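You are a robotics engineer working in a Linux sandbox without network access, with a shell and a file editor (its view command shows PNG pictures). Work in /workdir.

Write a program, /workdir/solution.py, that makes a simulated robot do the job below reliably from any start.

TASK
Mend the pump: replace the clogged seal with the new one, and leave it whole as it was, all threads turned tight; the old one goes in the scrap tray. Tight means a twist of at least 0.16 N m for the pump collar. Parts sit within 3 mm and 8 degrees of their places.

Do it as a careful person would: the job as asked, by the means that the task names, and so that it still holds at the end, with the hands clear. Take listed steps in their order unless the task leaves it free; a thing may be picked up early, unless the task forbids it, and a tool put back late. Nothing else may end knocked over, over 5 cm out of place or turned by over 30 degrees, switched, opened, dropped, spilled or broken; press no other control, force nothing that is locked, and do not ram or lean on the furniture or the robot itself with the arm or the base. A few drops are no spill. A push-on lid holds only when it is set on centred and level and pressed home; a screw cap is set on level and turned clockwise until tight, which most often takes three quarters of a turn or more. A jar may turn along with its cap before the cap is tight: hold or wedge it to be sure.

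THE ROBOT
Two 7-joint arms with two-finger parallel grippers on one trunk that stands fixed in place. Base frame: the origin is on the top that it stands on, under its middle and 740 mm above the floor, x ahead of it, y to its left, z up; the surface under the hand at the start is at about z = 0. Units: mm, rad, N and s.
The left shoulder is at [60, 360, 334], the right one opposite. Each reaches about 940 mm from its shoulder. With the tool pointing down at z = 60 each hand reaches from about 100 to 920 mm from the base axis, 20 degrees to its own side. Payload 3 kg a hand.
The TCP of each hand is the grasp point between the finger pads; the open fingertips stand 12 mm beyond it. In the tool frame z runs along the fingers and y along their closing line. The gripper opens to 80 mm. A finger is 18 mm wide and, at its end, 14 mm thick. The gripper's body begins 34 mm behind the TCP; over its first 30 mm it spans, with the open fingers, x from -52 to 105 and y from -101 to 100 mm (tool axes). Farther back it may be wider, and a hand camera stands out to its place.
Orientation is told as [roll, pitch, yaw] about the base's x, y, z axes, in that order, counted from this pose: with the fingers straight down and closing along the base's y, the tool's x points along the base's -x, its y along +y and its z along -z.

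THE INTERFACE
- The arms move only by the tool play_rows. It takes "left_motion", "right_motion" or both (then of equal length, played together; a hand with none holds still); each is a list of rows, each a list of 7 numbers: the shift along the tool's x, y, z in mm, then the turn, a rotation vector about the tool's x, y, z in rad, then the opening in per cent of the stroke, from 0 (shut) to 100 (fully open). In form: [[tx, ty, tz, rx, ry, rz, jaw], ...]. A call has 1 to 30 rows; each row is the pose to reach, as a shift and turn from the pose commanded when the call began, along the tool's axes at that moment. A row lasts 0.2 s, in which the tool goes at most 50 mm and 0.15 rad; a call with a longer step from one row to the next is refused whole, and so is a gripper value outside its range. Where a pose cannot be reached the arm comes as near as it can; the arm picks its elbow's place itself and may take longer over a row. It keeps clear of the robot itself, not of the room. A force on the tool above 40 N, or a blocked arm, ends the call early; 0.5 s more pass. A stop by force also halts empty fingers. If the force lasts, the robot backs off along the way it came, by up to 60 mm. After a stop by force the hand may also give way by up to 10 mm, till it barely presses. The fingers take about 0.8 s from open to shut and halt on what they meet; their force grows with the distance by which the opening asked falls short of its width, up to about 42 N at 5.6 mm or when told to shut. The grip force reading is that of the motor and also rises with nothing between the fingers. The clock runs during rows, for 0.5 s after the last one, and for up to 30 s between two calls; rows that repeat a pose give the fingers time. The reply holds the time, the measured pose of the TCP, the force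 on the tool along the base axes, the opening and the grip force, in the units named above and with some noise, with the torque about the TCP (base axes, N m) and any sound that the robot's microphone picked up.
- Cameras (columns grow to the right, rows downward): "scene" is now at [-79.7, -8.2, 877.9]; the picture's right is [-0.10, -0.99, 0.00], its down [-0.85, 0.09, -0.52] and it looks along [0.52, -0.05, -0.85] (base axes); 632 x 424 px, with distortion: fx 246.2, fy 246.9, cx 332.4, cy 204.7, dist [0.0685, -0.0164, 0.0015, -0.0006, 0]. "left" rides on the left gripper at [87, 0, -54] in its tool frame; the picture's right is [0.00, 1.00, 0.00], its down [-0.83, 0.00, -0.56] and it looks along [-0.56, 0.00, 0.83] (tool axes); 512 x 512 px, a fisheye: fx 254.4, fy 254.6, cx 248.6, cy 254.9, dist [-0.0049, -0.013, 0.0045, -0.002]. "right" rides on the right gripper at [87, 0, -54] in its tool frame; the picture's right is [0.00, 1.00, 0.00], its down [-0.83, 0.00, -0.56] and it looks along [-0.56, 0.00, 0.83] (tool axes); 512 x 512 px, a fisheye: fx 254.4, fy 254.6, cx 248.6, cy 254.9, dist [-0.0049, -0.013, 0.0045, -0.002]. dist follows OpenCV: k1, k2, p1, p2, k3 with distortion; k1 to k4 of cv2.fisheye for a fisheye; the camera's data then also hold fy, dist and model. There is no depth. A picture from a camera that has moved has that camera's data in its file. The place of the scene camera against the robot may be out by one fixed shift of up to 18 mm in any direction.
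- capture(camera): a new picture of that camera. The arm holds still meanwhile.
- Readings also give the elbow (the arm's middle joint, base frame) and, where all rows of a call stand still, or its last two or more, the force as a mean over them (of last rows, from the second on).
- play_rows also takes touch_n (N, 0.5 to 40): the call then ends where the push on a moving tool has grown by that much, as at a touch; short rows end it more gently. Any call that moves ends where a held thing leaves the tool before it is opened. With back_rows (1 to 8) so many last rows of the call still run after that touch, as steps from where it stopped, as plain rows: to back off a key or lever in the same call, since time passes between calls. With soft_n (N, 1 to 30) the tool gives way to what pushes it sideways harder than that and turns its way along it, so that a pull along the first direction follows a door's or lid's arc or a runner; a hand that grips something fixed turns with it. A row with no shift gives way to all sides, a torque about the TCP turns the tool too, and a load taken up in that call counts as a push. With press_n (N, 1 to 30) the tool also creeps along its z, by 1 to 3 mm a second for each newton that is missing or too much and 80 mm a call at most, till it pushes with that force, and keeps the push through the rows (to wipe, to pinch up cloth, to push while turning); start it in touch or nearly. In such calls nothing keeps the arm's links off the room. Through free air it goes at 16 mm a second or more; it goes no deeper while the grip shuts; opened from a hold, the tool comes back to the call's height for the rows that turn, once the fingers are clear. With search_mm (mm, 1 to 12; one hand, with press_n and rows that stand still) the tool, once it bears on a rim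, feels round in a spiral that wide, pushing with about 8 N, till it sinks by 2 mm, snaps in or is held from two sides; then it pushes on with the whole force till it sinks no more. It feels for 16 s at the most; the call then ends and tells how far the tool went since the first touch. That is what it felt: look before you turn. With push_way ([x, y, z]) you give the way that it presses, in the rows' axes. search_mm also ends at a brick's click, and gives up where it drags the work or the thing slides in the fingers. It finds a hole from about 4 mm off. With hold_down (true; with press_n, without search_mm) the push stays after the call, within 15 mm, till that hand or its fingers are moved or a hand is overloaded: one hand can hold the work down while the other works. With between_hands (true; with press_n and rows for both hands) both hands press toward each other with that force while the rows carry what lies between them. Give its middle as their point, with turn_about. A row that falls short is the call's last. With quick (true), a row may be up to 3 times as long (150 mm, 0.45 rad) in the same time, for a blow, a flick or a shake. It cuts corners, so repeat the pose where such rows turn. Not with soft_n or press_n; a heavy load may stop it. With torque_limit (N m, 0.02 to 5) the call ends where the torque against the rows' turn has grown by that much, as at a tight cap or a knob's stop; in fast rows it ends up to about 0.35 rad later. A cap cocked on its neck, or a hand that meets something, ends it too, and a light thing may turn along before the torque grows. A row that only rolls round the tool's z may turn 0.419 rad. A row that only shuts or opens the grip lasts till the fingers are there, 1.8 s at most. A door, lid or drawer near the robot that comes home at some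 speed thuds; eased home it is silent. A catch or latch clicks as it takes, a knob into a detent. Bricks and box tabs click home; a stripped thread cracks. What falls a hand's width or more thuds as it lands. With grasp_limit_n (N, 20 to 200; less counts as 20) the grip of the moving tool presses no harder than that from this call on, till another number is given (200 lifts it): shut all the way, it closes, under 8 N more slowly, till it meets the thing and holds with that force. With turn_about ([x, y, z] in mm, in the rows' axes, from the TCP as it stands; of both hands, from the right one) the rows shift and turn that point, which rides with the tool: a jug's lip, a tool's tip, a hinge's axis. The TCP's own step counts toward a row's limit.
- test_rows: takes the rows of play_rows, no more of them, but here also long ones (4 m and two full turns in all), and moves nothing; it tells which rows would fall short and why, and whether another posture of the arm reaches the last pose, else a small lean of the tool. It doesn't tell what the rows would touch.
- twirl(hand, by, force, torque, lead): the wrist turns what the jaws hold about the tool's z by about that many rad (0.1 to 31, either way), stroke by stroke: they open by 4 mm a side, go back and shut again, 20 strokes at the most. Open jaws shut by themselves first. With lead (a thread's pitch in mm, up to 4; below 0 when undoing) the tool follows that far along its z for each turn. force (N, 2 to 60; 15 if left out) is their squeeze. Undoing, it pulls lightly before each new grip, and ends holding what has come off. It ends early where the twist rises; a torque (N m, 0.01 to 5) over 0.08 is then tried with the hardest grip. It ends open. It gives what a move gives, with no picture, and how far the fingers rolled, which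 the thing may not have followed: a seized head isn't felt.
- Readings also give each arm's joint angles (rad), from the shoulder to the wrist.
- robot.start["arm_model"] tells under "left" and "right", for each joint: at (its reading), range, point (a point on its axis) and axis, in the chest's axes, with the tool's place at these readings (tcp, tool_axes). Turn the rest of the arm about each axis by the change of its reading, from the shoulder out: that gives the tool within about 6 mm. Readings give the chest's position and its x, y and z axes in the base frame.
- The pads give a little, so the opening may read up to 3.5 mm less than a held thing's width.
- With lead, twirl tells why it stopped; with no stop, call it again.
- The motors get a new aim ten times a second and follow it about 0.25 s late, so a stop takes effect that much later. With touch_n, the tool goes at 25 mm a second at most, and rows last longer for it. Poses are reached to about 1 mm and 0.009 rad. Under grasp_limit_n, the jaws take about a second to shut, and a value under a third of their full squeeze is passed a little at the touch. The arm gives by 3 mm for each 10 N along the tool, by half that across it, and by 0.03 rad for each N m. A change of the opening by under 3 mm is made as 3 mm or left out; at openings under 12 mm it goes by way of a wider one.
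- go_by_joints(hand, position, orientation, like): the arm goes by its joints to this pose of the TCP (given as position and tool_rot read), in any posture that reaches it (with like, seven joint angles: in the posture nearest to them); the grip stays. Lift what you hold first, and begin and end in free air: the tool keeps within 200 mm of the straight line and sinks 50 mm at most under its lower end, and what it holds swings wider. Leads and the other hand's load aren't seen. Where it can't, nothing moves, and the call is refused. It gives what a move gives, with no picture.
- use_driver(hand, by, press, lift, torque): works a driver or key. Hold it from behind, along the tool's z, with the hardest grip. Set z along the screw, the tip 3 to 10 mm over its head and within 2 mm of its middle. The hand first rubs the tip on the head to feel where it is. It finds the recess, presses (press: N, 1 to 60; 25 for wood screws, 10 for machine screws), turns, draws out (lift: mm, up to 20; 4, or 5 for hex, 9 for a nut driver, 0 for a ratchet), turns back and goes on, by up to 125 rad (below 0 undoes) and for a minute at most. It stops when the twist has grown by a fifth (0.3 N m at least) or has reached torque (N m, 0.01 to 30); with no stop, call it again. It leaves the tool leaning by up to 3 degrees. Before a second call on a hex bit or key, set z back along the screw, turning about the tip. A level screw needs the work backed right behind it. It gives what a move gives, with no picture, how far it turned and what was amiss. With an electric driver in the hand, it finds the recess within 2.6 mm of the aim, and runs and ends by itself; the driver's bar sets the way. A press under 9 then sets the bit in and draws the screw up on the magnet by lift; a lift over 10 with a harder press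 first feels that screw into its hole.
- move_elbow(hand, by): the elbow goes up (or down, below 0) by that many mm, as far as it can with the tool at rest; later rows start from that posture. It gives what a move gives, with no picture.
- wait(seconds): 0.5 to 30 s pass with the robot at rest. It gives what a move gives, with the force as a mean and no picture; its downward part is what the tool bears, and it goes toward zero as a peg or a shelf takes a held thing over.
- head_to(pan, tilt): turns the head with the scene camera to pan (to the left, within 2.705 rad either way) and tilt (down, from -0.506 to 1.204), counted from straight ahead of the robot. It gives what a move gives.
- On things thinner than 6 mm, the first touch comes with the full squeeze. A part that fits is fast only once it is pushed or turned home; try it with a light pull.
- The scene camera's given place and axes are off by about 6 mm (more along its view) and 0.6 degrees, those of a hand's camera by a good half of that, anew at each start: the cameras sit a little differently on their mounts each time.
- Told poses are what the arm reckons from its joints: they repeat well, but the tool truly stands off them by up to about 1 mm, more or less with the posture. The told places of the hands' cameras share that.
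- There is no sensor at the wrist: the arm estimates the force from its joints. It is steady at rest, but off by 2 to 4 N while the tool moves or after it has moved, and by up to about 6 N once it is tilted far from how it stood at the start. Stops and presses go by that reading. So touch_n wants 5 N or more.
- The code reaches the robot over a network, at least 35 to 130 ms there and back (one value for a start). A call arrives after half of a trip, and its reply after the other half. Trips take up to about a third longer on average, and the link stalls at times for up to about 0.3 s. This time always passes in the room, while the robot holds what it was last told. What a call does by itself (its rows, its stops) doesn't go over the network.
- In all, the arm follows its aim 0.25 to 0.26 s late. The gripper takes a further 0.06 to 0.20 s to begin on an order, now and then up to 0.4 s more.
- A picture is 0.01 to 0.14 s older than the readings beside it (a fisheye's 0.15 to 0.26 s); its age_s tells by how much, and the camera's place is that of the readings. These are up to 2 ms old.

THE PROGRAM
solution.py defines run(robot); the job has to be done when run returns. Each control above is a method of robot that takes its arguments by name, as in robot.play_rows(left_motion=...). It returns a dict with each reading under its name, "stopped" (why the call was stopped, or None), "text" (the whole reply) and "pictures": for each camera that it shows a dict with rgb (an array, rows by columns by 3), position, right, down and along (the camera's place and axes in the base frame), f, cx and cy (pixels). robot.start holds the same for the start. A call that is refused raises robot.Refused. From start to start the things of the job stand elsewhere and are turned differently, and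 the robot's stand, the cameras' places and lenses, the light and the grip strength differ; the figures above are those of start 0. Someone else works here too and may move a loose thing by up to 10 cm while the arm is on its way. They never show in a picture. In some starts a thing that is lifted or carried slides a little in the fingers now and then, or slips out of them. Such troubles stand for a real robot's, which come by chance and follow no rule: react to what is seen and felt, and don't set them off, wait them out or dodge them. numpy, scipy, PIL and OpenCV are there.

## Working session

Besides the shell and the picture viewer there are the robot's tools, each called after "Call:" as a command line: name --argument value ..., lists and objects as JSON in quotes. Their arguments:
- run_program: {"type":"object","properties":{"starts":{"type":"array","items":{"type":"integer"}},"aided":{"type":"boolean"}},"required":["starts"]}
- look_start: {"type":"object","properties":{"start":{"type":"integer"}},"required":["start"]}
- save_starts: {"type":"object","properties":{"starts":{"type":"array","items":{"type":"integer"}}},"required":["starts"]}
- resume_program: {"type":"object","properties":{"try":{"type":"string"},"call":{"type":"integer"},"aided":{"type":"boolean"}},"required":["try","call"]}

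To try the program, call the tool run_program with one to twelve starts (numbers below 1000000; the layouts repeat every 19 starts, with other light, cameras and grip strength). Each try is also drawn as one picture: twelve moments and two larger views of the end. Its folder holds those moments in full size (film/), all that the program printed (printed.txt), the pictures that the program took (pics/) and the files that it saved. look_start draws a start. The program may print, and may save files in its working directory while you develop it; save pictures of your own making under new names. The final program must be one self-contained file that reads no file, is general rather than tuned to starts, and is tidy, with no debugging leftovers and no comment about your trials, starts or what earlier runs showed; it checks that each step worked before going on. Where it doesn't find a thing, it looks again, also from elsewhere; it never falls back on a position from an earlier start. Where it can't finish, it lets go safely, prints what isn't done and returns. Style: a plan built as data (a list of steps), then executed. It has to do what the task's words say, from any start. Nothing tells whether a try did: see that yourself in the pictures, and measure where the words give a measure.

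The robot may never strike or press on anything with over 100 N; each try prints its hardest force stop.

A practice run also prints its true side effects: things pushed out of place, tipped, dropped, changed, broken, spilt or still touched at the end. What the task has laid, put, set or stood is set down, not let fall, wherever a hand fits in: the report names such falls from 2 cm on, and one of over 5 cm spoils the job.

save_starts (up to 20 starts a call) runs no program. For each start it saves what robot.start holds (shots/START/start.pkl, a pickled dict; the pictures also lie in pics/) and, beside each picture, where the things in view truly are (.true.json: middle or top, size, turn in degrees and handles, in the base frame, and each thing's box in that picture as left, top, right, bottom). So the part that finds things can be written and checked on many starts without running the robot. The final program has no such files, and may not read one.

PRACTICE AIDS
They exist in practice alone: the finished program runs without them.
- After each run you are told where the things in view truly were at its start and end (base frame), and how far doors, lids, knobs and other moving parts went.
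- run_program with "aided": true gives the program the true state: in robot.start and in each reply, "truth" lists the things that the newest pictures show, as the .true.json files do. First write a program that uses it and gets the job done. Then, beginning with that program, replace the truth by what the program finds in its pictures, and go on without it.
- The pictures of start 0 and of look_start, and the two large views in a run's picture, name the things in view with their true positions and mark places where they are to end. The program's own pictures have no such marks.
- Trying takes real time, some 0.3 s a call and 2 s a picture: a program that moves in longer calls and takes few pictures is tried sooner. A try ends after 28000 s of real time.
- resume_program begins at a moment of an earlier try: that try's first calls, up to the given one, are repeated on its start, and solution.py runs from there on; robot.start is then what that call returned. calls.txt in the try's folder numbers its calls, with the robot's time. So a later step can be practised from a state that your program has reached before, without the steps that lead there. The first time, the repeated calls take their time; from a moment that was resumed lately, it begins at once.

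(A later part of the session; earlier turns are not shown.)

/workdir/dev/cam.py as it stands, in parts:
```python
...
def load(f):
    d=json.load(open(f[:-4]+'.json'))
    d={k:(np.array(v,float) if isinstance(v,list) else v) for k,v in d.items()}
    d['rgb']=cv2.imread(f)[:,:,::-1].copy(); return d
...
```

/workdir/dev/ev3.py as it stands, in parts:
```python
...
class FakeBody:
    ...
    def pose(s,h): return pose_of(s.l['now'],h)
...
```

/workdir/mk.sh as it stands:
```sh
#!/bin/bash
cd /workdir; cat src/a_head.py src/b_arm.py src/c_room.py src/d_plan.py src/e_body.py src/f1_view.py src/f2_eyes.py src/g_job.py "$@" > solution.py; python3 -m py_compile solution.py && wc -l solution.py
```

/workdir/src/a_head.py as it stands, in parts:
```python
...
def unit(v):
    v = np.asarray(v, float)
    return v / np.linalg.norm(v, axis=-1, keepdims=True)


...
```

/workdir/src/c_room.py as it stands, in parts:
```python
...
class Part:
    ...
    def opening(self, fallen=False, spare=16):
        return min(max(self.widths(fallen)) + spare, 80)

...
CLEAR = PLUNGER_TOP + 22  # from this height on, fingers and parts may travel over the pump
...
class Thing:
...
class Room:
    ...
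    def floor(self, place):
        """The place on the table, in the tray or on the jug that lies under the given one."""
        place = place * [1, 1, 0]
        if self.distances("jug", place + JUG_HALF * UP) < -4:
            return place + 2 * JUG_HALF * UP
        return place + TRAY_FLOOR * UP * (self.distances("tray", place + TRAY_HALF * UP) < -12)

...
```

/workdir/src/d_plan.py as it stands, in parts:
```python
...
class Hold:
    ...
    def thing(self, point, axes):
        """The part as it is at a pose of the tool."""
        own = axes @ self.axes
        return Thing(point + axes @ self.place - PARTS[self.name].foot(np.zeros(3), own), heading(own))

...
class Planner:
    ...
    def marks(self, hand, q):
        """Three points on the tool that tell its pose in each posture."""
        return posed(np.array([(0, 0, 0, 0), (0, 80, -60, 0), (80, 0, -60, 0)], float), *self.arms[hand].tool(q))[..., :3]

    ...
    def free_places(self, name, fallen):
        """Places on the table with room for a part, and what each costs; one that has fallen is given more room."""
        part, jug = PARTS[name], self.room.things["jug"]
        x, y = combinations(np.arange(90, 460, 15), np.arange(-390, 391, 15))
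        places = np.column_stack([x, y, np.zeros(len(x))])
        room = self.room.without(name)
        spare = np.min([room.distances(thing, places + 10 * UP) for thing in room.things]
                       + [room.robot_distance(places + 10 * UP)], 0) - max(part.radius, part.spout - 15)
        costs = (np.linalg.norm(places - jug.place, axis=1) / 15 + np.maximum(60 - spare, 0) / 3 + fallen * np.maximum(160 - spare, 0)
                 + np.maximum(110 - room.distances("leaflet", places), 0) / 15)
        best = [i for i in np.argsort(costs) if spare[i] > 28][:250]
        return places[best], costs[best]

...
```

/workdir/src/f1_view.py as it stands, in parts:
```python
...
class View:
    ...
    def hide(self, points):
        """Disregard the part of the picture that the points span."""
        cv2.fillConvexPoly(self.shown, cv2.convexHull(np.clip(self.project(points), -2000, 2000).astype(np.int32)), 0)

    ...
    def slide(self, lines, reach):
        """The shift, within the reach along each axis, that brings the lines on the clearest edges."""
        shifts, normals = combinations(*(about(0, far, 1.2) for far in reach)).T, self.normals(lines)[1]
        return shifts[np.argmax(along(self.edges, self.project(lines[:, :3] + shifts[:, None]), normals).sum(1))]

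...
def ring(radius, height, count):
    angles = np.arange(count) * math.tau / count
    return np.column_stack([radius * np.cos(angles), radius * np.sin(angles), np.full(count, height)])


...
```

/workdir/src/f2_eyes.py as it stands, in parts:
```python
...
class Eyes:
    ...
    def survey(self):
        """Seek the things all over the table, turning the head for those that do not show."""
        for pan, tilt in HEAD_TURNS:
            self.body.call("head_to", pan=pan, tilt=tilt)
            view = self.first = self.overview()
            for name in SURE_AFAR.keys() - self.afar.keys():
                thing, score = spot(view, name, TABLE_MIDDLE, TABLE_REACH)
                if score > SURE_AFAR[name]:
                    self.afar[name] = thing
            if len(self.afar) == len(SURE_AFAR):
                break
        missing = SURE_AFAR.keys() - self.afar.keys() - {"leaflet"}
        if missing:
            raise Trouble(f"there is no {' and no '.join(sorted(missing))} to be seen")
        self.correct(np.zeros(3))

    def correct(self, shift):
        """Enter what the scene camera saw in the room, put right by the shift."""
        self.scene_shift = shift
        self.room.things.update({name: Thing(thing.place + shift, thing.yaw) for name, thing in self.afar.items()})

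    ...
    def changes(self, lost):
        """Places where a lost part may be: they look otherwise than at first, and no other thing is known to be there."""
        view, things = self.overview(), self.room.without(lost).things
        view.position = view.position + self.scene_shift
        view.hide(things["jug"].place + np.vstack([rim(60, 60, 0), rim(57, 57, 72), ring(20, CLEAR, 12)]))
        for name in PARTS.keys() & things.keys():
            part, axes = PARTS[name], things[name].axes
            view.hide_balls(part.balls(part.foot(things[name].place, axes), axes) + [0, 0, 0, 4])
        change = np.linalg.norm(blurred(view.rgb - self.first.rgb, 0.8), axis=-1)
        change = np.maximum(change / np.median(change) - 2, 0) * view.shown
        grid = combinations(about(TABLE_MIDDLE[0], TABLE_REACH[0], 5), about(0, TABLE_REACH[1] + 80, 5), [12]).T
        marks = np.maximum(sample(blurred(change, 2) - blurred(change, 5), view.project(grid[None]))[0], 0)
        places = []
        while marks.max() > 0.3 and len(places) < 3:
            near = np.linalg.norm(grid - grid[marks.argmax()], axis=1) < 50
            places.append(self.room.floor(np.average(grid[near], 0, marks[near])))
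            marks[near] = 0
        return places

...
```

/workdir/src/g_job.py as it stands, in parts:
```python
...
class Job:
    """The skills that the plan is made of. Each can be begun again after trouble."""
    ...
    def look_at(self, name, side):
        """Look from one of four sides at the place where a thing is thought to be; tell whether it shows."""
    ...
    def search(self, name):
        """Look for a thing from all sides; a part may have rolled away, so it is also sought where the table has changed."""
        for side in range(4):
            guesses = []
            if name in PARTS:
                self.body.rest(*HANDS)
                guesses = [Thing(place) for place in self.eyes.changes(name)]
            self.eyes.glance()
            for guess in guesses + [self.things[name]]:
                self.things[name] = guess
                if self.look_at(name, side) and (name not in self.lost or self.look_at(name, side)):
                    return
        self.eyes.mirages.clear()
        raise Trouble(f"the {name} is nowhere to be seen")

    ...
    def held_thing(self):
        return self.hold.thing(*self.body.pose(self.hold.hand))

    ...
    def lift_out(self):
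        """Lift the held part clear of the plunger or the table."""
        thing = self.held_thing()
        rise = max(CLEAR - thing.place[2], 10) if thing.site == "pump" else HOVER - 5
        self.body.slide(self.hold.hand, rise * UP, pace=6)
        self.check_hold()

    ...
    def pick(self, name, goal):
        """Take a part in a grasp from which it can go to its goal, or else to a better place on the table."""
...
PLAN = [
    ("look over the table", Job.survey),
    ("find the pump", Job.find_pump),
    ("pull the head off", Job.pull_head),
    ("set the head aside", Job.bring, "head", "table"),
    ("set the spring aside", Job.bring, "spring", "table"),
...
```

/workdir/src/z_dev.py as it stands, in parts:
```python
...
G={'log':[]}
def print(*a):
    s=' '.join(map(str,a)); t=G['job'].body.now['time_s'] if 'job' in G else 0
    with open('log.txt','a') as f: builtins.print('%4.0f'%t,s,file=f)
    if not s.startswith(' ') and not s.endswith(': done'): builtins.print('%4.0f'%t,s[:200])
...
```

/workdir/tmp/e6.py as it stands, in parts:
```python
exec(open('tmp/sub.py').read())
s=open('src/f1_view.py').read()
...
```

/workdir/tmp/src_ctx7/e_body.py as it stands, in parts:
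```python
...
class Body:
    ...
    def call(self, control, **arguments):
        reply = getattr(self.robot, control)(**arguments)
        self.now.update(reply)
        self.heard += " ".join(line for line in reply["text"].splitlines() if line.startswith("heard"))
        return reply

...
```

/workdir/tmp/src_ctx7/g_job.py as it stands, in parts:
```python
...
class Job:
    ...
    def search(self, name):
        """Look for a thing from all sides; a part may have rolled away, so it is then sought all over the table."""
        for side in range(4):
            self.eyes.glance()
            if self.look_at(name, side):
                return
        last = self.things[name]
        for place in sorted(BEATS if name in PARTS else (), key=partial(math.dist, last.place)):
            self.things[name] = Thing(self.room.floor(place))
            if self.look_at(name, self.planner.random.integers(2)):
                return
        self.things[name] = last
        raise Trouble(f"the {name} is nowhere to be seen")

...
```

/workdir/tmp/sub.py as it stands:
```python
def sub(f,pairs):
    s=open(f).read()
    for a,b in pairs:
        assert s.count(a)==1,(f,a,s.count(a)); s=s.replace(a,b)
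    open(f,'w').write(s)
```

```bash
cd /workdir; for s in 340 343; do echo == $s; cut -c1-200 runs/034_start$s/log.txt | grep -v "glance.*[0-9]$" | grep -v "spin \|lower \| tug\|: done" | awk '($1>=100)'; done
```

```text
== 340
 122   station right [ 389.9 -299.3   19. ] [-84.   0.   0.]
 134    | play_rows heard: thud
 136 TOSSED head
 143    changes [ 351.1 -341.     0. ] true [ 363. -349.    0.] 180
 144   station right [ 351.1 -341.   120. ] [-0. 15.  0.]
 152    see #11 right head True [ 350.8 -334.7    0. ] shift [-0.3  6.3  0. ] err [-12.2  14.3   0. ] yaw 90.5 TILT 180 LIE (180, 90) yaw -141 yaw -140.5 [0.4, 0.28, 0.27, 0.22] 
 163   station right [120.6  99.7 136. ] [78.  0.  0.]
 171    see #13 right spring True [119.5  99.5   0. ] shift [-1.1 -0.3  0. ] err [-0.5 -0.5  0. ] yaw -140.5 [0.63] 
 178    width 17.2
 182   station right [210.2 -30.1  15.6] [-20.   0.   0.]
 192    | play_rows heard: thud
 195 TOSSED spring
 201    changes [202.8 -29.5   0. ] [ 343.3 -359.9    0. ] [ 323.8 -316.3    0. ] true [209. -32.  -3.] 90
 202   station left [202.8 -29.5 120. ] [180.   0.   0.]
 211    see #17 left spring True [209.1 -32.2   0. ] shift [ 6.3 -2.7  0. ] err [ 0.1 -0.2  3. ] TILT 90 LIE (90, 0) yaw -70  [0.51] 
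 223   station right [119.5  99.5 121. ] [-170.    0.    0.]
 230    see #19 right collar True [120.3  99.3   0. ] shift [ 0.8 -0.2  0. ] err [ 0.3 -0.7  0. ] yaw -140.5 [0.64] 
 299   station right [ 434.9 -330.1   41. ] [-29.  -0.   0.]
 315    | play_rows heard: thud
 318 TOSSED collar
 327    changes [ 433.  -331.7    0. ] [ 461.6 -351.1    0. ] [190.4 -27.4   0. ] true [ 436. -331.    0.] 0
 328   station right [ 433.  -331.7  120. ] [-90.   0.   0.]
 335    see #23 right collar True [ 436.  -331.4    0. ] shift [2.9 0.3 0. ] err [-0.  -0.4  0. ]  [0.99] 
 343   station right [120.3  99.3 121. ] [-12.   0.   0.]
 353    see #25 right old seal True [120.   99.2   0. ] shift [-0.3 -0.   0. ] err [0.  0.2 0. ] yaw -140.5 [0.65] 
 360    width 24.7
 365   station right [ 254.9 -105.    20. ] [-150.    0.    0.]
 378 TOSSED old seal
 384    changes [ 260.6 -106.4    0. ] [ 394.  -337.7    0. ] [189.6 -24.2   0. ] true [ 264. -109.    0.] 0
 385   station left [ 260.6 -106.4  120. ] [15.  0.  0.]
 394    see #29 left old seal True [ 263.9 -108.7    0. ] shift [ 3.4 -2.3  0. ] err [-0.1  0.3  0. ]  [0.79] 
 399   station left [ 263.9 -108.7   20. ] [175.   0.   0.]
 405    see #31 left old seal True [ 264.7 -109.5    0. ] shift [ 0.8 -0.9  0. ] err [ 0.7 -0.5  0. ]  [0.74] 
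 412    width 24.7
 415   station left [ 145.6 -216.5   24.3] [85.  0.  0.]
 420    see #33 left tray True [ 151.1 -218.9    0. ] shift [ 5.4 -2.7  0. ] err [1.1 1.1 0. ]  [0.75] held err [ 0.5 -1.1 -0.1]
 432   station left [134.  -52.2  20. ] [-60.   0.   0.]
 438    see #35 left new seal True [136.1 -55.1   0. ] shift [ 2.1 -2.9  0. ] err [ 0.1 -0.1  0. ]  [0.82] 
 444    width 25.0
 447   station left [ 149.6 -104.6   20.4] [-40.  -0.  -0.]
 454    | play_rows heard: thud
 456 TOSSED new seal
 468    changes [ 125.4 -133.     0. ] [133.  -52.4   0. ] [ 393.9 -338.8    0. ] true [ 130. -138.    0.] 180
 469   station left [ 125.4 -133.   120. ] [60.  0.  0.]
 479    see #39 left new seal True [ 130.3 -137.6    0. ] shift [ 4.9 -4.6  0. ] err [0.3 0.4 0. ] TILT 180 LIE (180, 90) yaw 0  [0.58] 
 491   station right [ 130.3 -133.6   16.4] [90. 30.  0.]
 500    see #41 right new seal True [ 130.7 -137.4    0. ] shift [0.4 0.2 0. ] err [0.7 0.6 0. ] TILT 180 LIE (180, 90) yaw 0  [0.43] 
 507    width 24.4
 510   station right [397.4 389.7  19.5] [ -0. -51.   0.]
 520    REFUSED go_by_joints right [397. 390.  64.] it found no way there; nothing moved
 521    REFUSED go_by_joints right [397. 390.  64.] it found no way there; nothing moved
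 522    REFUSED go_by_joints right [397. 390.  64.] it found no way there; nothing moved
 522    REFUSED go_by_joints right [397. 390.  64.] it found no way there; nothing moved
 524    REFUSED go_by_joints right [397. 390.  64.] it found no way there; nothing moved
 524    REFUSED go_by_joints right [397. 390.  64.] it found no way there; nothing moved
 524    REFUSED go_by_joints right [397. 390.  64.] it found no way there; nothing moved
 524    REFUSED go_by_joints right [398. 391.  70.] it found no way there; nothing moved
 526    REFUSED go_by_joints right [398. 391.  70.] it found no way there; nothing moved
 526 fit the new seal: there is no free way for the right arm
 527   station right [ 259.  -381.4   19.5] [120. -51.  -0.]
 556    changes [ 248.2 -367.7    0. ] [133.2 -52.3   0. ] [ 394.3 -338.     0. ] true [ 255. -374.   -3.] 90
 557   station left [ 248.2 -367.7  120. ] [45. 15.  0.]
 570    see #46 left new seal True [ 254.3 -373.7    0. ] shift [ 6.1 -6.1  0. ] err [-0.7  0.3  3. ] TILT 90 LIE (90, 0) yaw 121  [0.52] 
 603   station left [ 254.3 -373.7   16.4] [-149.  -30.    0.]
 611    see #48 left new seal True [ 255.8 -373.7    0. ] shift [ 1.5 -0.   0. ] err [0.8 0.3 3. ] TILT 90 LIE (90, 0) yaw 120  [0.55] 
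 618    width 15.9
 621   station left [300.1 389.7  16.2] [180. -30.   0.]
 646    changes [299.4 392.1   0. ] [133.2 -52.3   0. ] [ 394.5 -338.4    0. ] true [299. 390.  -3.] 90
 647   station left [299.4 392.1 120. ] [-45. -15.   0.]
 657    see #52 left new seal True [299.9 390.6   0. ] shift [ 0.5 -1.5  0. ] err [0.9 0.6 3. ] TILT 90 LIE (90, 0) yaw 91  [0.5, 0.37, 0.37, 0.32] 
 663   station left [299.6 399.6  16.4] [91. 30.  0.]
 673    see #54 left new seal True [299.7 388.8   0. ] shift [-0.2 -1.9  0. ] err [ 0.7 -1.2  3. ] TILT 90 LIE (90, 0) yaw 90  [0.85] 
 679    width 24.7
 682   station left [301.  392.   18.7] [-120.  -51.    0.]
 700    changes [300.  391.6   0. ] [133.1 -52.5   0. ] [ 394.  -338.7    0. ] true [300. 391.   0.] 0
 701   station left [300.  391.6 120. ] [180. -30.   0.]
 706    see #58 left new seal True [300.9 390.3   0. ] shift [ 1.  -1.2  0. ] err [ 0.9 -0.7  0. ]  [0.97] 
 712   station left [300.9 390.3  20. ] [-155.  -30.    0.]
 716    see #60 left new seal True [301.1 391.1   0. ] shift [0.2 0.8 0. ] err [1.1 0.1 0. ]  [0.96] 
 722    width 24.7
 726   station left [120.2  99.1 120.9] [120. -30.   0.]
 735    see #62 left jug True [120.5  97.6   0. ] shift [ 0.4 -1.6  0. ] err [ 0.5 -1.4  0. ] yaw -140.5 [0.46] held err [-0.2  0.2  6. ] TILT 2
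 745    see #63 left new seal True [121.2  97.4   0. ] shift [ 0.7 -0.2  0. ] err [ 1.2 -1.6  0. ] yaw -140.5 [0.59] 
 752   station right [ 436.  -331.4   41. ] [180.   0.   0.]
 757    see #65 right collar True [ 435.5 -331.7    0. ] shift [-0.4 -0.4  0. ] err [-0.5 -0.7  0. ]  [0.91] 
 763    width 43.7
 766   station right [121.2  97.5 121.5] [-100.    0.   -0.]
 779    see #67 right jug True [121.   99.5   0. ] shift [-0.1  2.1  0. ] err [1.  0.5 0. ] yaw -140.5 [0.62] held err [0.3 0.  0.3]
 789    see #68 right collar True [120.9  99.4   0. ] shift [-0.1 -0.1  0. ] err [-0.1 -0.6  0. ] yaw -140.5 [0.57] 
 792   station right [120.9  99.4 130. ] [-140.    0.    0.]
 795    see #70 right collar True [121.   99.3   0. ] shift [ 0.1 -0.2  0. ] err [ 0.  -0.7  0. ] yaw -140.5 [0.72] 
 862    | play_rows stopped in row 22 (right hand): the torque grew by the amount asked; the commanded pose is now the measured one
 869    | play_rows stopped in row 4 (right hand): the torque grew by the amount asked; the commanded pose is now the measured one
 875    | play_rows stopped in row 4 (right hand): the torque grew by the amount asked; the commanded pose is now the measured one
 889   station left [211.2 -37.9  16.4] [-70.  30.   0.]
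 900    see #72 left spring True [209.2 -34.4   0. ] shift [ 0.1 -2.2  0. ] err [ 0.2 -2.4  3. ] TILT 90 LIE (90, 0) yaw -75  [0.61] 
 907    width 16.6
 910   station left [319.1 394.7  19.5] [-130.  -51.   -0.]
 936    changes [132.5 -52.5   0. ] [314.8 392.8   0. ] [ 134.  -210.7    4. ] true None None
 937   station left [132.5 -52.5 120. ] [165.   0.   0.]
 944    see #76 left spring False [132.5 -52.5   0. ] shift [0. 0. 0.]   [0.0, 0.0, 0.0, 0.0] 
 944   station left [314.8 392.8 120. ] [-165.  -30.    0.]
 955    see #77 left spring True [317.8 391.8   0. ] shift [ 2.9 -1.   0. ]   [0.72] 
 961   station left [317.8 391.8  16.4] [-150.  -30.    0.]
 964    see #79 left spring True [317.8 392.    0. ] shift [0.  0.2 0. ]   [0.54] 
 971    width 16.9
 973    | play_rows stopped in row 7 (left hand): the held thing left the tool; the commanded pose is now the measured one
 974 put the spring back: the spring slipped out of the fingers
 980    changes [132.6 -52.5   0. ] [333.2 381.5   0. ] [ 131.8 -214.6    4. ] true [337. 383.  -2.] 90
 981   station left [132.6 -52.5 120. ] [-75.   0.   0.]
 992    see #82 left spring False [132.6 -52.5   0. ] shift [0. 0. 0.] err [-204.4 -435.5    2. ] TILT 90  [0.0, 0.0, 0.0, 0.0] 
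 992   station left [333.2 381.5 120. ] [-15. -15.   0.]
1009    see #83 left spring True [337.5 384.    0. ] shift [4.3 2.5 0. ] err [0.5 1.  2. ] TILT 90 LIE (90, 0) yaw -25  [0.53] 
1014   station left [332.1 386.5  16.4] [155.  30.   0.]
1028    see #85 left spring True [334.8 384.2   0. ] shift [-2.7  0.2  0. ] err [-2.2  1.2  2. ] TILT 90 LIE (90, 0) yaw -25  [0.61] 
1035    width 16.6
1038   station left [304.6 394.   19. ] [-140.  -51.   -0.]
1058    changes [132.6 -52.5   0. ] [301.3 394.1   0. ] [ 133.3 -211.3    4. ] true [301. 392.   0.] 0
1059   station left [132.6 -52.5 120. ] [-0.  0.  0.]
1069    see #89 left spring False [132.6 -52.5   0. ] shift [0. 0. 0.] err [-168.4 -444.5    0. ]  [0.0, 0.0, 0.0, 0.0] 
1069   station left [301.3 394.1 120. ] [-150.  -30.    0.]
1080    see #90 left spring True [301.3 391.5   0. ] shift [ 0.1 -2.6  0. ] err [ 0.3 -0.5  0. ]  [0.68] 
1084   station left [301.3 391.5  16.4] [-155.  -30.    0.]
1087    see #92 left spring True [301.4 391.8   0. ] shift [0.1 0.3 0. ] err [ 0.4 -0.2  0. ]  [0.6] 
1093    width 17.2
1096   station left [120.7  99.6 136.5] [130. -30.  -0.]
1105    see #94 left jug True [119.8  99.1   0. ] shift [-1.2 -0.2  0. ] err [-0.2 -0.9  0. ] yaw -140.5 [0.64] held err [ 0.5 -0.2 -0.2]
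1114    see #95 left spring True [119.4  99.3   0. ] shift [-0.4  0.2  0. ] err [-0.6 -0.7  0. ] yaw -140.5 [0.56] 
1121   station right [ 364.6 -345.9   16.4] [39. 30.  0.]
1130    see #97 right head True [ 352.1 -335.3    0. ] shift [ 1.3 -0.6  0. ] err [-10.9  13.7   0. ] yaw 92.6 TILT 180 LIE (180, 90) yaw -138 yaw -138.4 [0.4] 
1136    width 67.3
1140   station right [ 377.2 -386.    22.7] [120. -51.  -0.]
1163    changes [132.7 -52.5   0. ] [ 365.4 -384.5    0. ] [ 378.5 -349.9    0. ] true [ 383. -385.  -14.] 79
1164   station left [132.7 -52.5 120. ] [-75.   0.   0.]
1176    see #101 left head True [29.3 64.9  0. ] shift [-103.4  117.4    0. ] err [-353.7  449.9   14. ] yaw 152.3 TILT 79 LIE (79, 77) yaw -129 yaw -128.7 [0.12, 0.36, 0.27, 0.23] 
1176   station left [ 29.3  64.9 120. ] [60. 15.  0.]
1197    see #102 left head False [29.3 64.9  0. ] shift [0. 0. 0.] err [-353.7  449.9   14. ] yaw 152.3 TILT 79 LIE (79, 77) yaw -129 yaw -128.7 [0.19, 0.2, 0.2, 0.2] 
1215   station right [ 365.4 -384.5  120. ] [-150.  -15.    0.]
1220    see #103 right head True [ 368.7 -394.7    0. ] shift [  3.3 -10.2   0. ] err [-14.3  -9.7  14. ] yaw 42.8 TILT 79 LIE (79, -77) yaw 122 yaw 121.8 [0.48] 
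1225   station right [ 379.9 -380.7   16.4] [122.  30.   0.]
1235    see #105 right head True [ 369.7 -396.     0. ] shift [ 1.  -1.3  0. ] err [-13.3 -11.   14. ] yaw 42.0 TILT 79 LIE (79, -77) yaw 121 yaw 121.0 [0.51] 
1242    width 67.9
1245   station right [ 343.3 -393.8   17.2] [-80. -49.   0.]
1249    REFUSED go_by_joints right [ 343. -394.   62.] it found no way there; nothing moved
1264    changes [132.8 -52.5   0. ] [ 347.9 -387.4    0. ] [ 301.8 -401.6    0. ] true [ 360.2 -389.4    0. ] 0
1265   station left [132.8 -52.5 120. ] [-30.   0.   0.]
1275    see #109 left head False [132.8 -52.5   0. ] shift [0. 0. 0.] err [-227.4  336.9    0. ] yaw 158.0 yaw 0.0 [0.16, 0.27, 0.27, 0.18] 
1290   station right [ 347.9 -387.4  120. ] [-15.  15.   0.]
1298    see #110 right head True [ 359.6 -388.9    0. ] shift [11.7 -1.5  0. ] err [-0.6  0.5  0. ] yaw -1.3 yaw -159.3 [0.59] 
1306   station right [ 359.6 -388.9   18.5] [161. -15.   0.]
1313    see #112 right head True [ 360.8 -389.4    0. ] shift [ 1.2 -0.5  0. ] err [0.6 0.  0. ] yaw 0.1 yaw -157.9 [0.61] 
1319    width 32.5
1322   station right [119.2  99.5 161.3] [138. -15.   0.]
1333    see #114 right jug True [120.6  99.3   0. ] shift [ 1.2 -0.   0. ] err [ 0.6 -0.7  0. ]  [0.63] held err [ 1.4 -0.2 -0.3] yaw 0.6
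1347    | play_rows heard: snap
1348    pressed True [120.8 100.  142.1]
1352    see #115 right head True [119.8  99.1   0. ] shift [-0.8 -0.2  0. ] err [-0.2 -0.9  0. ] yaw 179.8 [0.5] 
1360 The pump is mended.
== 343
 106   station right [ 360.  -345.    18.5] [ 0. 15.  0.]
 118    | play_rows heard: thud
 121 TOSSED head
 128    changes [ 287.7 -340.9    0. ] [ 258.4 -314.4    0. ] [ 148.1 -298.6    0. ] true [ 281. -342.    0.] 180
 130   station left [ 287.7 -340.9  120. ] [180.   0.   0.]
 143    see #11 left head True [ 295.8 -348.5    0. ] shift [ 8.1 -7.6  0. ] err [14.8 -6.5  0. ] yaw 90.4 TILT 180 LIE (180, 90) yaw 66 yaw 66.4 [0.57] 
 163   station right [170.9  50.1 136. ] [-103.    0.    0.]
 169    see #13 right spring True [170.9  50.    0. ] shift [-0.  -0.1  0. ] err [ 0.9 -0.   0. ] yaw 66.4 [0.57] 
 176    width 17.0
 180   station right [ 420.1 -254.5   15.9] [-100.    0.    0.]
 193    | play_rows heard: thud
 195 TOSSED spring
 200    changes [ 453.5 -284.1    0. ] [ 276.8 -313.     0. ] [ 149.2 -300.1    0. ] true None None
 201   station right [ 453.5 -284.1  120. ] [-120.    0.    0.]
 207    see #17 right spring True [ 456.5 -289.3    0. ] shift [ 3.1 -5.2  0. ]   [0.6] 
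 211   station right [170.9  50.  121. ] [-170.    0.    0.]
 220    see #19 right collar True [170.6  49.9   0. ] shift [-0.3 -0.1  0. ]  yaw 66.4 [0.6] 
 289   station right [120.2 194.8  41. ] [-58.   0.  -0.]
 301 TOSSED collar
 312    changes [124.1 195.4   0. ] [ 276.3 -314.4    0. ] [ 437.1 -272.1    0. ] true None None
 314   station right [124.1 195.4 120. ] [-90.   0.   0.]
 326    see #23 right collar True [119.7 190.2   0. ] shift [-4.4 -5.2  0. ]   [0.77] 
 346   station left [170.6  49.9 121. ] [-73.  15.   0.]
 354    see #25 left old seal True [170.4  49.8   0. ] shift [-0.2 -0.1  0. ]  yaw 66.4 [0.52] 
 362    width 24.8
 366   station left [119.9 -74.9  20. ] [-80.  15.   0.]
 375    | play_rows heard: thud
 378 TOSSED old seal
 388    changes [115.  -68.7   0. ] [ 277.1 -314.     0. ] [ 86.  188.6   0. ] true None None
 390   station left [115.  -68.7 120. ] [-75.   0.   0.]
 402    see #29 left old seal True [114.3 -71.8   0. ] shift [-0.7 -3.1  0. ]   [0.73] 
 409   station left [114.3 -71.8  20. ] [-70.  15.   0.]
 412    see #31 left old seal True [114.1 -71.8   0. ] shift [-0.2  0.   0. ]   [0.64] 
 419    width 25.0
 422   station left [ 198.8 -264.    24.1] [20. 15. -0.]
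 429    see #33 left tray True [ 203.3 -270.8    0. ] shift [ 4.7 -6.7  0. ]   [0.76] held 
 440   station left [ 209.  -165.1   20. ] [60.  0.  0.]
 444    see #35 left new seal True [ 206.2 -167.6    0. ] shift [-2.8 -2.5  0. ]   [0.91] 
 450    width 24.8
 454   station left [ 165.  -105.    19.8] [-50.   0.   0.]
 462    | play_rows heard: thud
 464 TOSSED new seal
 476    changes [ 206.4 -164.2    0. ] [ 153.  -107.6    0. ] [ 278.8 -314.     0. ] true None None
 477   station left [ 206.4 -164.2  120. ] [75.  0.  0.]
 488    see #39 left new seal True [ 151.9 -110.5    0. ] shift [-54.5  53.7   0. ]   [0.0, 0.84, 0.84, 0.0] 
 488   station left [ 151.9 -110.5  120. ] [-45.   0.   0.]
 495    see #40 left new seal True [ 153.  -110.9    0. ] shift [ 1.  -0.4  0. ]   [0.88] 
 501   station left [ 153.  -110.9   20. ] [ 90. -15.   0.]
 507    see #42 left new seal True [ 152.5 -110.9    0. ] shift [-0.4  0.   0. ]   [0.9] 
 514    width 25.0
 517   station left [170.4  50.3 121.5] [ 95. -15.   0.]
 521    see #44 left jug True [170.6  49.4   0. ] shift [ 0.2 -0.4  0. ]  yaw 66.4 [0.45] held 
 531    see #45 left new seal True [170.5  49.1   0. ] shift [-0.1 -0.4  0. ]  yaw 66.4 [0.51] 
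 538   station right [119.7 190.2  41. ] [-45.   0.   0.]
 549    see #47 right collar True [119.6 190.5   0. ] shift [-0.2  0.3  0. ]   [0.83] 
 555    width 43.4
 558   station right [170.6  48.9 121.2] [-55.   0.   0.]
 564    see #49 right jug True [172.1  50.    0. ] shift [1.6 0.9 0. ] err [1.1 1.  0. ] yaw 66.4 [0.67] held err [1.5 0.2 0.2]
 574    see #50 right collar True [171.8  49.9   0. ] shift [-0.2 -0.1  0. ] err [ 0.8 -0.1  0. ] yaw 66.4 [0.57] 
 578   station right [171.8  49.9 130. ] [-135.    0.    0.]
 582    see #52 right collar True [171.1  49.4   0. ] shift [-0.7 -0.4  0. ]  yaw 66.4 [0.65] 
 650    | play_rows stopped in row 22 (right hand): the torque grew by the amount asked; the commanded pose is now the measured one
 658    | play_rows stopped in row 8 (right hand): the torque grew by the amount asked; the commanded pose is now the measured one
 664    | play_rows stopped in row 8 (right hand): the torque grew by the amount asked; the commanded pose is now the measured one
 672   station right [ 456.5 -289.3   16. ] [0. 0. 0.]
 682    see #54 right spring True [ 456.2 -287.8    0. ] shift [-0.3  1.5  0. ]   [0.71] 
 689    width 17.6
 692   station right [171.1  49.2 136.3] [65. -0.  0.]
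 705    see #56 right jug True [170.5  50.5   0. ] shift [-0.6  1.1  0. ] err [0.5 0.5 0. ] yaw 66.4 [0.52] held err [ 0.2 -0.4 -0.1] TILT 180
 713    see #57 right spring True [170.4  50.4   0. ] shift [-0.1 -0.   0. ] err [0.4 0.4 0. ] yaw 66.4 [0.56] 
 736   station right [ 295.8 -348.5   16.4] [156. -30.   0.]
 746    see #59 right head True [ 297.7 -349.5    0. ] shift [ 1.9 -0.9  0. ] err [16.7 -7.5  0. ] yaw 89.5 TILT 180 LIE (180, 90) yaw 66 yaw 65.5 [0.65] 
 752    width 31.5
 755   station right [ 420.6 -375.    16.4] [-90. -30.   0.]
 770    changes [ 206.5 -164.1    0. ] [ 416.3 -377.7    0. ] [ 198.8 -250.8    4. ] true [ 420. -392.    0.] 180
 772   station left [ 206.5 -164.1  120. ] [45.  0.  0.]
 782    see #63 left head False [ 206.5 -164.1    0. ] shift [0. 0. 0.] err [-213.5  227.9    0. ] yaw -90.0 TILT 180 yaw 0.0 [0.13, 0.25, 0.23, 0.23] 
 796   station right [ 416.3 -377.7  120. ] [75.  0.  0.]
 801    see #64 right head True [ 420.1 -374.8    0. ] shift [3.7 2.9 0. ] err [ 0.1 17.2  0. ] yaw 89.7 TILT 180 LIE (180, 90) yaw -180 yaw -180.3 [0.67] 
 806   station right [ 423.5 -392.2   16.4] [-0. 30.  0.]
 816    see #66 right head True [ 421.5 -375.2    0. ] shift [ 1.5 -0.4  0. ] err [ 1.5 16.8  0. ] yaw 91.6 TILT 180 LIE (180, 90) yaw -178 yaw -178.4 [0.35] 
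 823    width 67.1
 826   station right [ 437.1 -394.4   23. ] [ 90. -51.  -0.]
 844    changes [ 206.4 -164.1    0. ] [ 425.4 -387.9    0. ] [ 199.9 -251.     4. ] true [ 442. -395.  -14.] 79
 845   station left [ 206.4 -164.1  120. ] [105.   0.   0.]
 855    see #70 left head True [ 325.8 -272.3    0. ] shift [ 119.4 -108.2    0. ] err [-116.2  122.7   14. ] yaw -12.5 TILT 79 LIE (79, -77) yaw 38 yaw 37.5 [0.12, 0.37, 0.27, 0.2] 
 855   station left [ 325.8 -272.3  120. ] [180.   0.   0.]
 866    see #71 left head True [ 424.2 -395.1    0. ] shift [  98.4 -122.8    0. ] err [-17.8  -0.1  14. ] yaw 40.7 TILT 79 LIE (79, -77) yaw 91 yaw 90.7 [0.09, 0.44, 0.3, 0.25] 
 883   station right [ 441.1 -388.9   16.4] [91. 30.  0.]
 892    see #73 right head True [ 425.2 -396.6    0. ] shift [ 1.  -1.5  0. ] err [-16.8  -1.6  14. ] yaw 40.9 TILT 79 LIE (79, -77) yaw 91 yaw 90.9 [0.47, 0.22, 0.22, 0.21] 
 905    width 67.7
 908   station right [ 418.2 -387.8   17.3] [-100.  -49.    0.]
 927    changes [ 206.6 -164.2    0. ] [ 428.6 -386.1    0. ] [ 384.1 -383.3    0. ] true [ 435.5 -389.4    0. ] 0
 928   station left [ 206.6 -164.2  120. ] [-45.   0.   0.]
 940    see #77 left head False [ 206.6 -164.2    0. ] shift [0. 0. 0.] err [-228.9  225.2    0. ] yaw 178.0 yaw 0.0 [0.12, 0.19, 0.19, 0.18] 
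 957   station right [ 428.6 -386.1  120. ] [120.   0.   0.]
 961    see #78 right head True [ 435.5 -390.4    0. ] shift [ 6.9 -4.4  0. ] err [-0. -1.  0.] yaw 0.2 yaw -177.8 [0.62] 
 968   station right [ 435.5 -390.4   18.5] [177.   0.   0.]
 971    see #80 right head True [ 435.2 -390.2    0. ] shift [-0.3  0.2  0. ] err [-0.3 -0.8  0. ] yaw 0.2 yaw -177.8 [0.53] 
 977    width 32.4
 980   station right [170.7  50.4 161.7] [174.  -0.   0.]
 992    see #82 right jug True [170.2  50.1   0. ] shift [-0.1 -0.4  0. ] err [0.2 0.1 0. ]  [0.56] held err [0.2 0.7 0.5] yaw -0.7
1006    | play_rows heard: snap
1008    pressed True [170.1  51.4 142.3]
1012    see #83 right head True [170.7  49.6   0. ] shift [ 0.5 -0.5  0. ] err [ 0.7 -0.4  0. ] yaw 178.7 [0.44] 
1020 The pump is mended.
```

```bash
cd /workdir; export OMP_NUM_THREADS=1; python3 - <<'E'
exec(open('tmp/sub.py').read())
sub('src/f2_eyes.py',[
('''        self.correct(np.zeros(3))

''','''        self.first.hide(self.afar["new seal"].place + np.vstack([ring(20, height, 12) for height in (0, 16)]))
        self.correct(np.zeros(3))

'''),
('''- 2, 0) * view.shown
''','''- 2, 0) * view.shown * self.first.shown
'''),
('''        places = []
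        while marks.max() > 0.3 and len(places) < 3:
''','''        marks *= np.exp(-np.linalg.norm(grid - self.room.things[lost].place, axis=1) / 400)
        places = []
        while marks.max() > 0.15 and len(places) < 3:
'''),
])
sub('src/g_job.py',[('''            for guess in guesses + [self.things[name]]:
                self.things[name] = guess
                if self.look_at(name, side) and (name not in self.lost or self.look_at(name, side)):
                    return
''','''            last = self.things[name]
            for guess in guesses + [last]:
                self.things[name] = guess
                if self.look_at(name, side) and (name not in self.lost or self.look_at(name, side)):
                    return
            self.things[name] = last
''')])
sub('src/d_plan.py',[('fallen * np.maximum(160 - spare, 0)','fallen * np.maximum(150 - spare, 0) / 2')])
E
cat > src/z_drop2.py <<'E'

RNG=np.random.default_rng(int(time.time()*1000)%100000)
def toss(job,name):
    b=job.body
    if name in G.setdefault('tossed',set()): return
    if not job.hold: job.pick(name,"table")
    h=job.hold.hand
    if job.held_thing().place[2]<CLEAR-2: job.lift_out()
    G['tossed'].add(name)
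    way=unit(np.r_[RNG.normal(size=2),0])
    b.slide(h,RNG.uniform(15,60)*way)
    b.opening[h]=80
    hold=job.hold; thing=job.held_thing(); job.hold=None; b.load[h]=np.empty((0,4))
    axes=b.pose(h)[1]
    rows=[[*(k*3*way@axes),0,0,0,0 if k<2 else 100] for k in range(1,6)]
    b.call('play_rows',**{h+'_motion':rows}); b.call('wait',seconds=2)
    job.things[name]=Thing(job.room.floor(thing.place),thing.yaw); job.lost.add(name); print('TOSSED',name,job.things[name].place)
P=PLAN; PLAN=[]; WHICH=RNG.choice(["head","spring","spring","collar","old seal"])
for st in P:
    if st[1] is Job.bring and st[2]==WHICH and st[3]!="pump": PLAN.append(("toss "+st[2],toss,st[2]))
    PLAN.append(st)
E
./mk.sh src/z_dev.py src/z_drop2.py
```

```text
1999 solution.py
```

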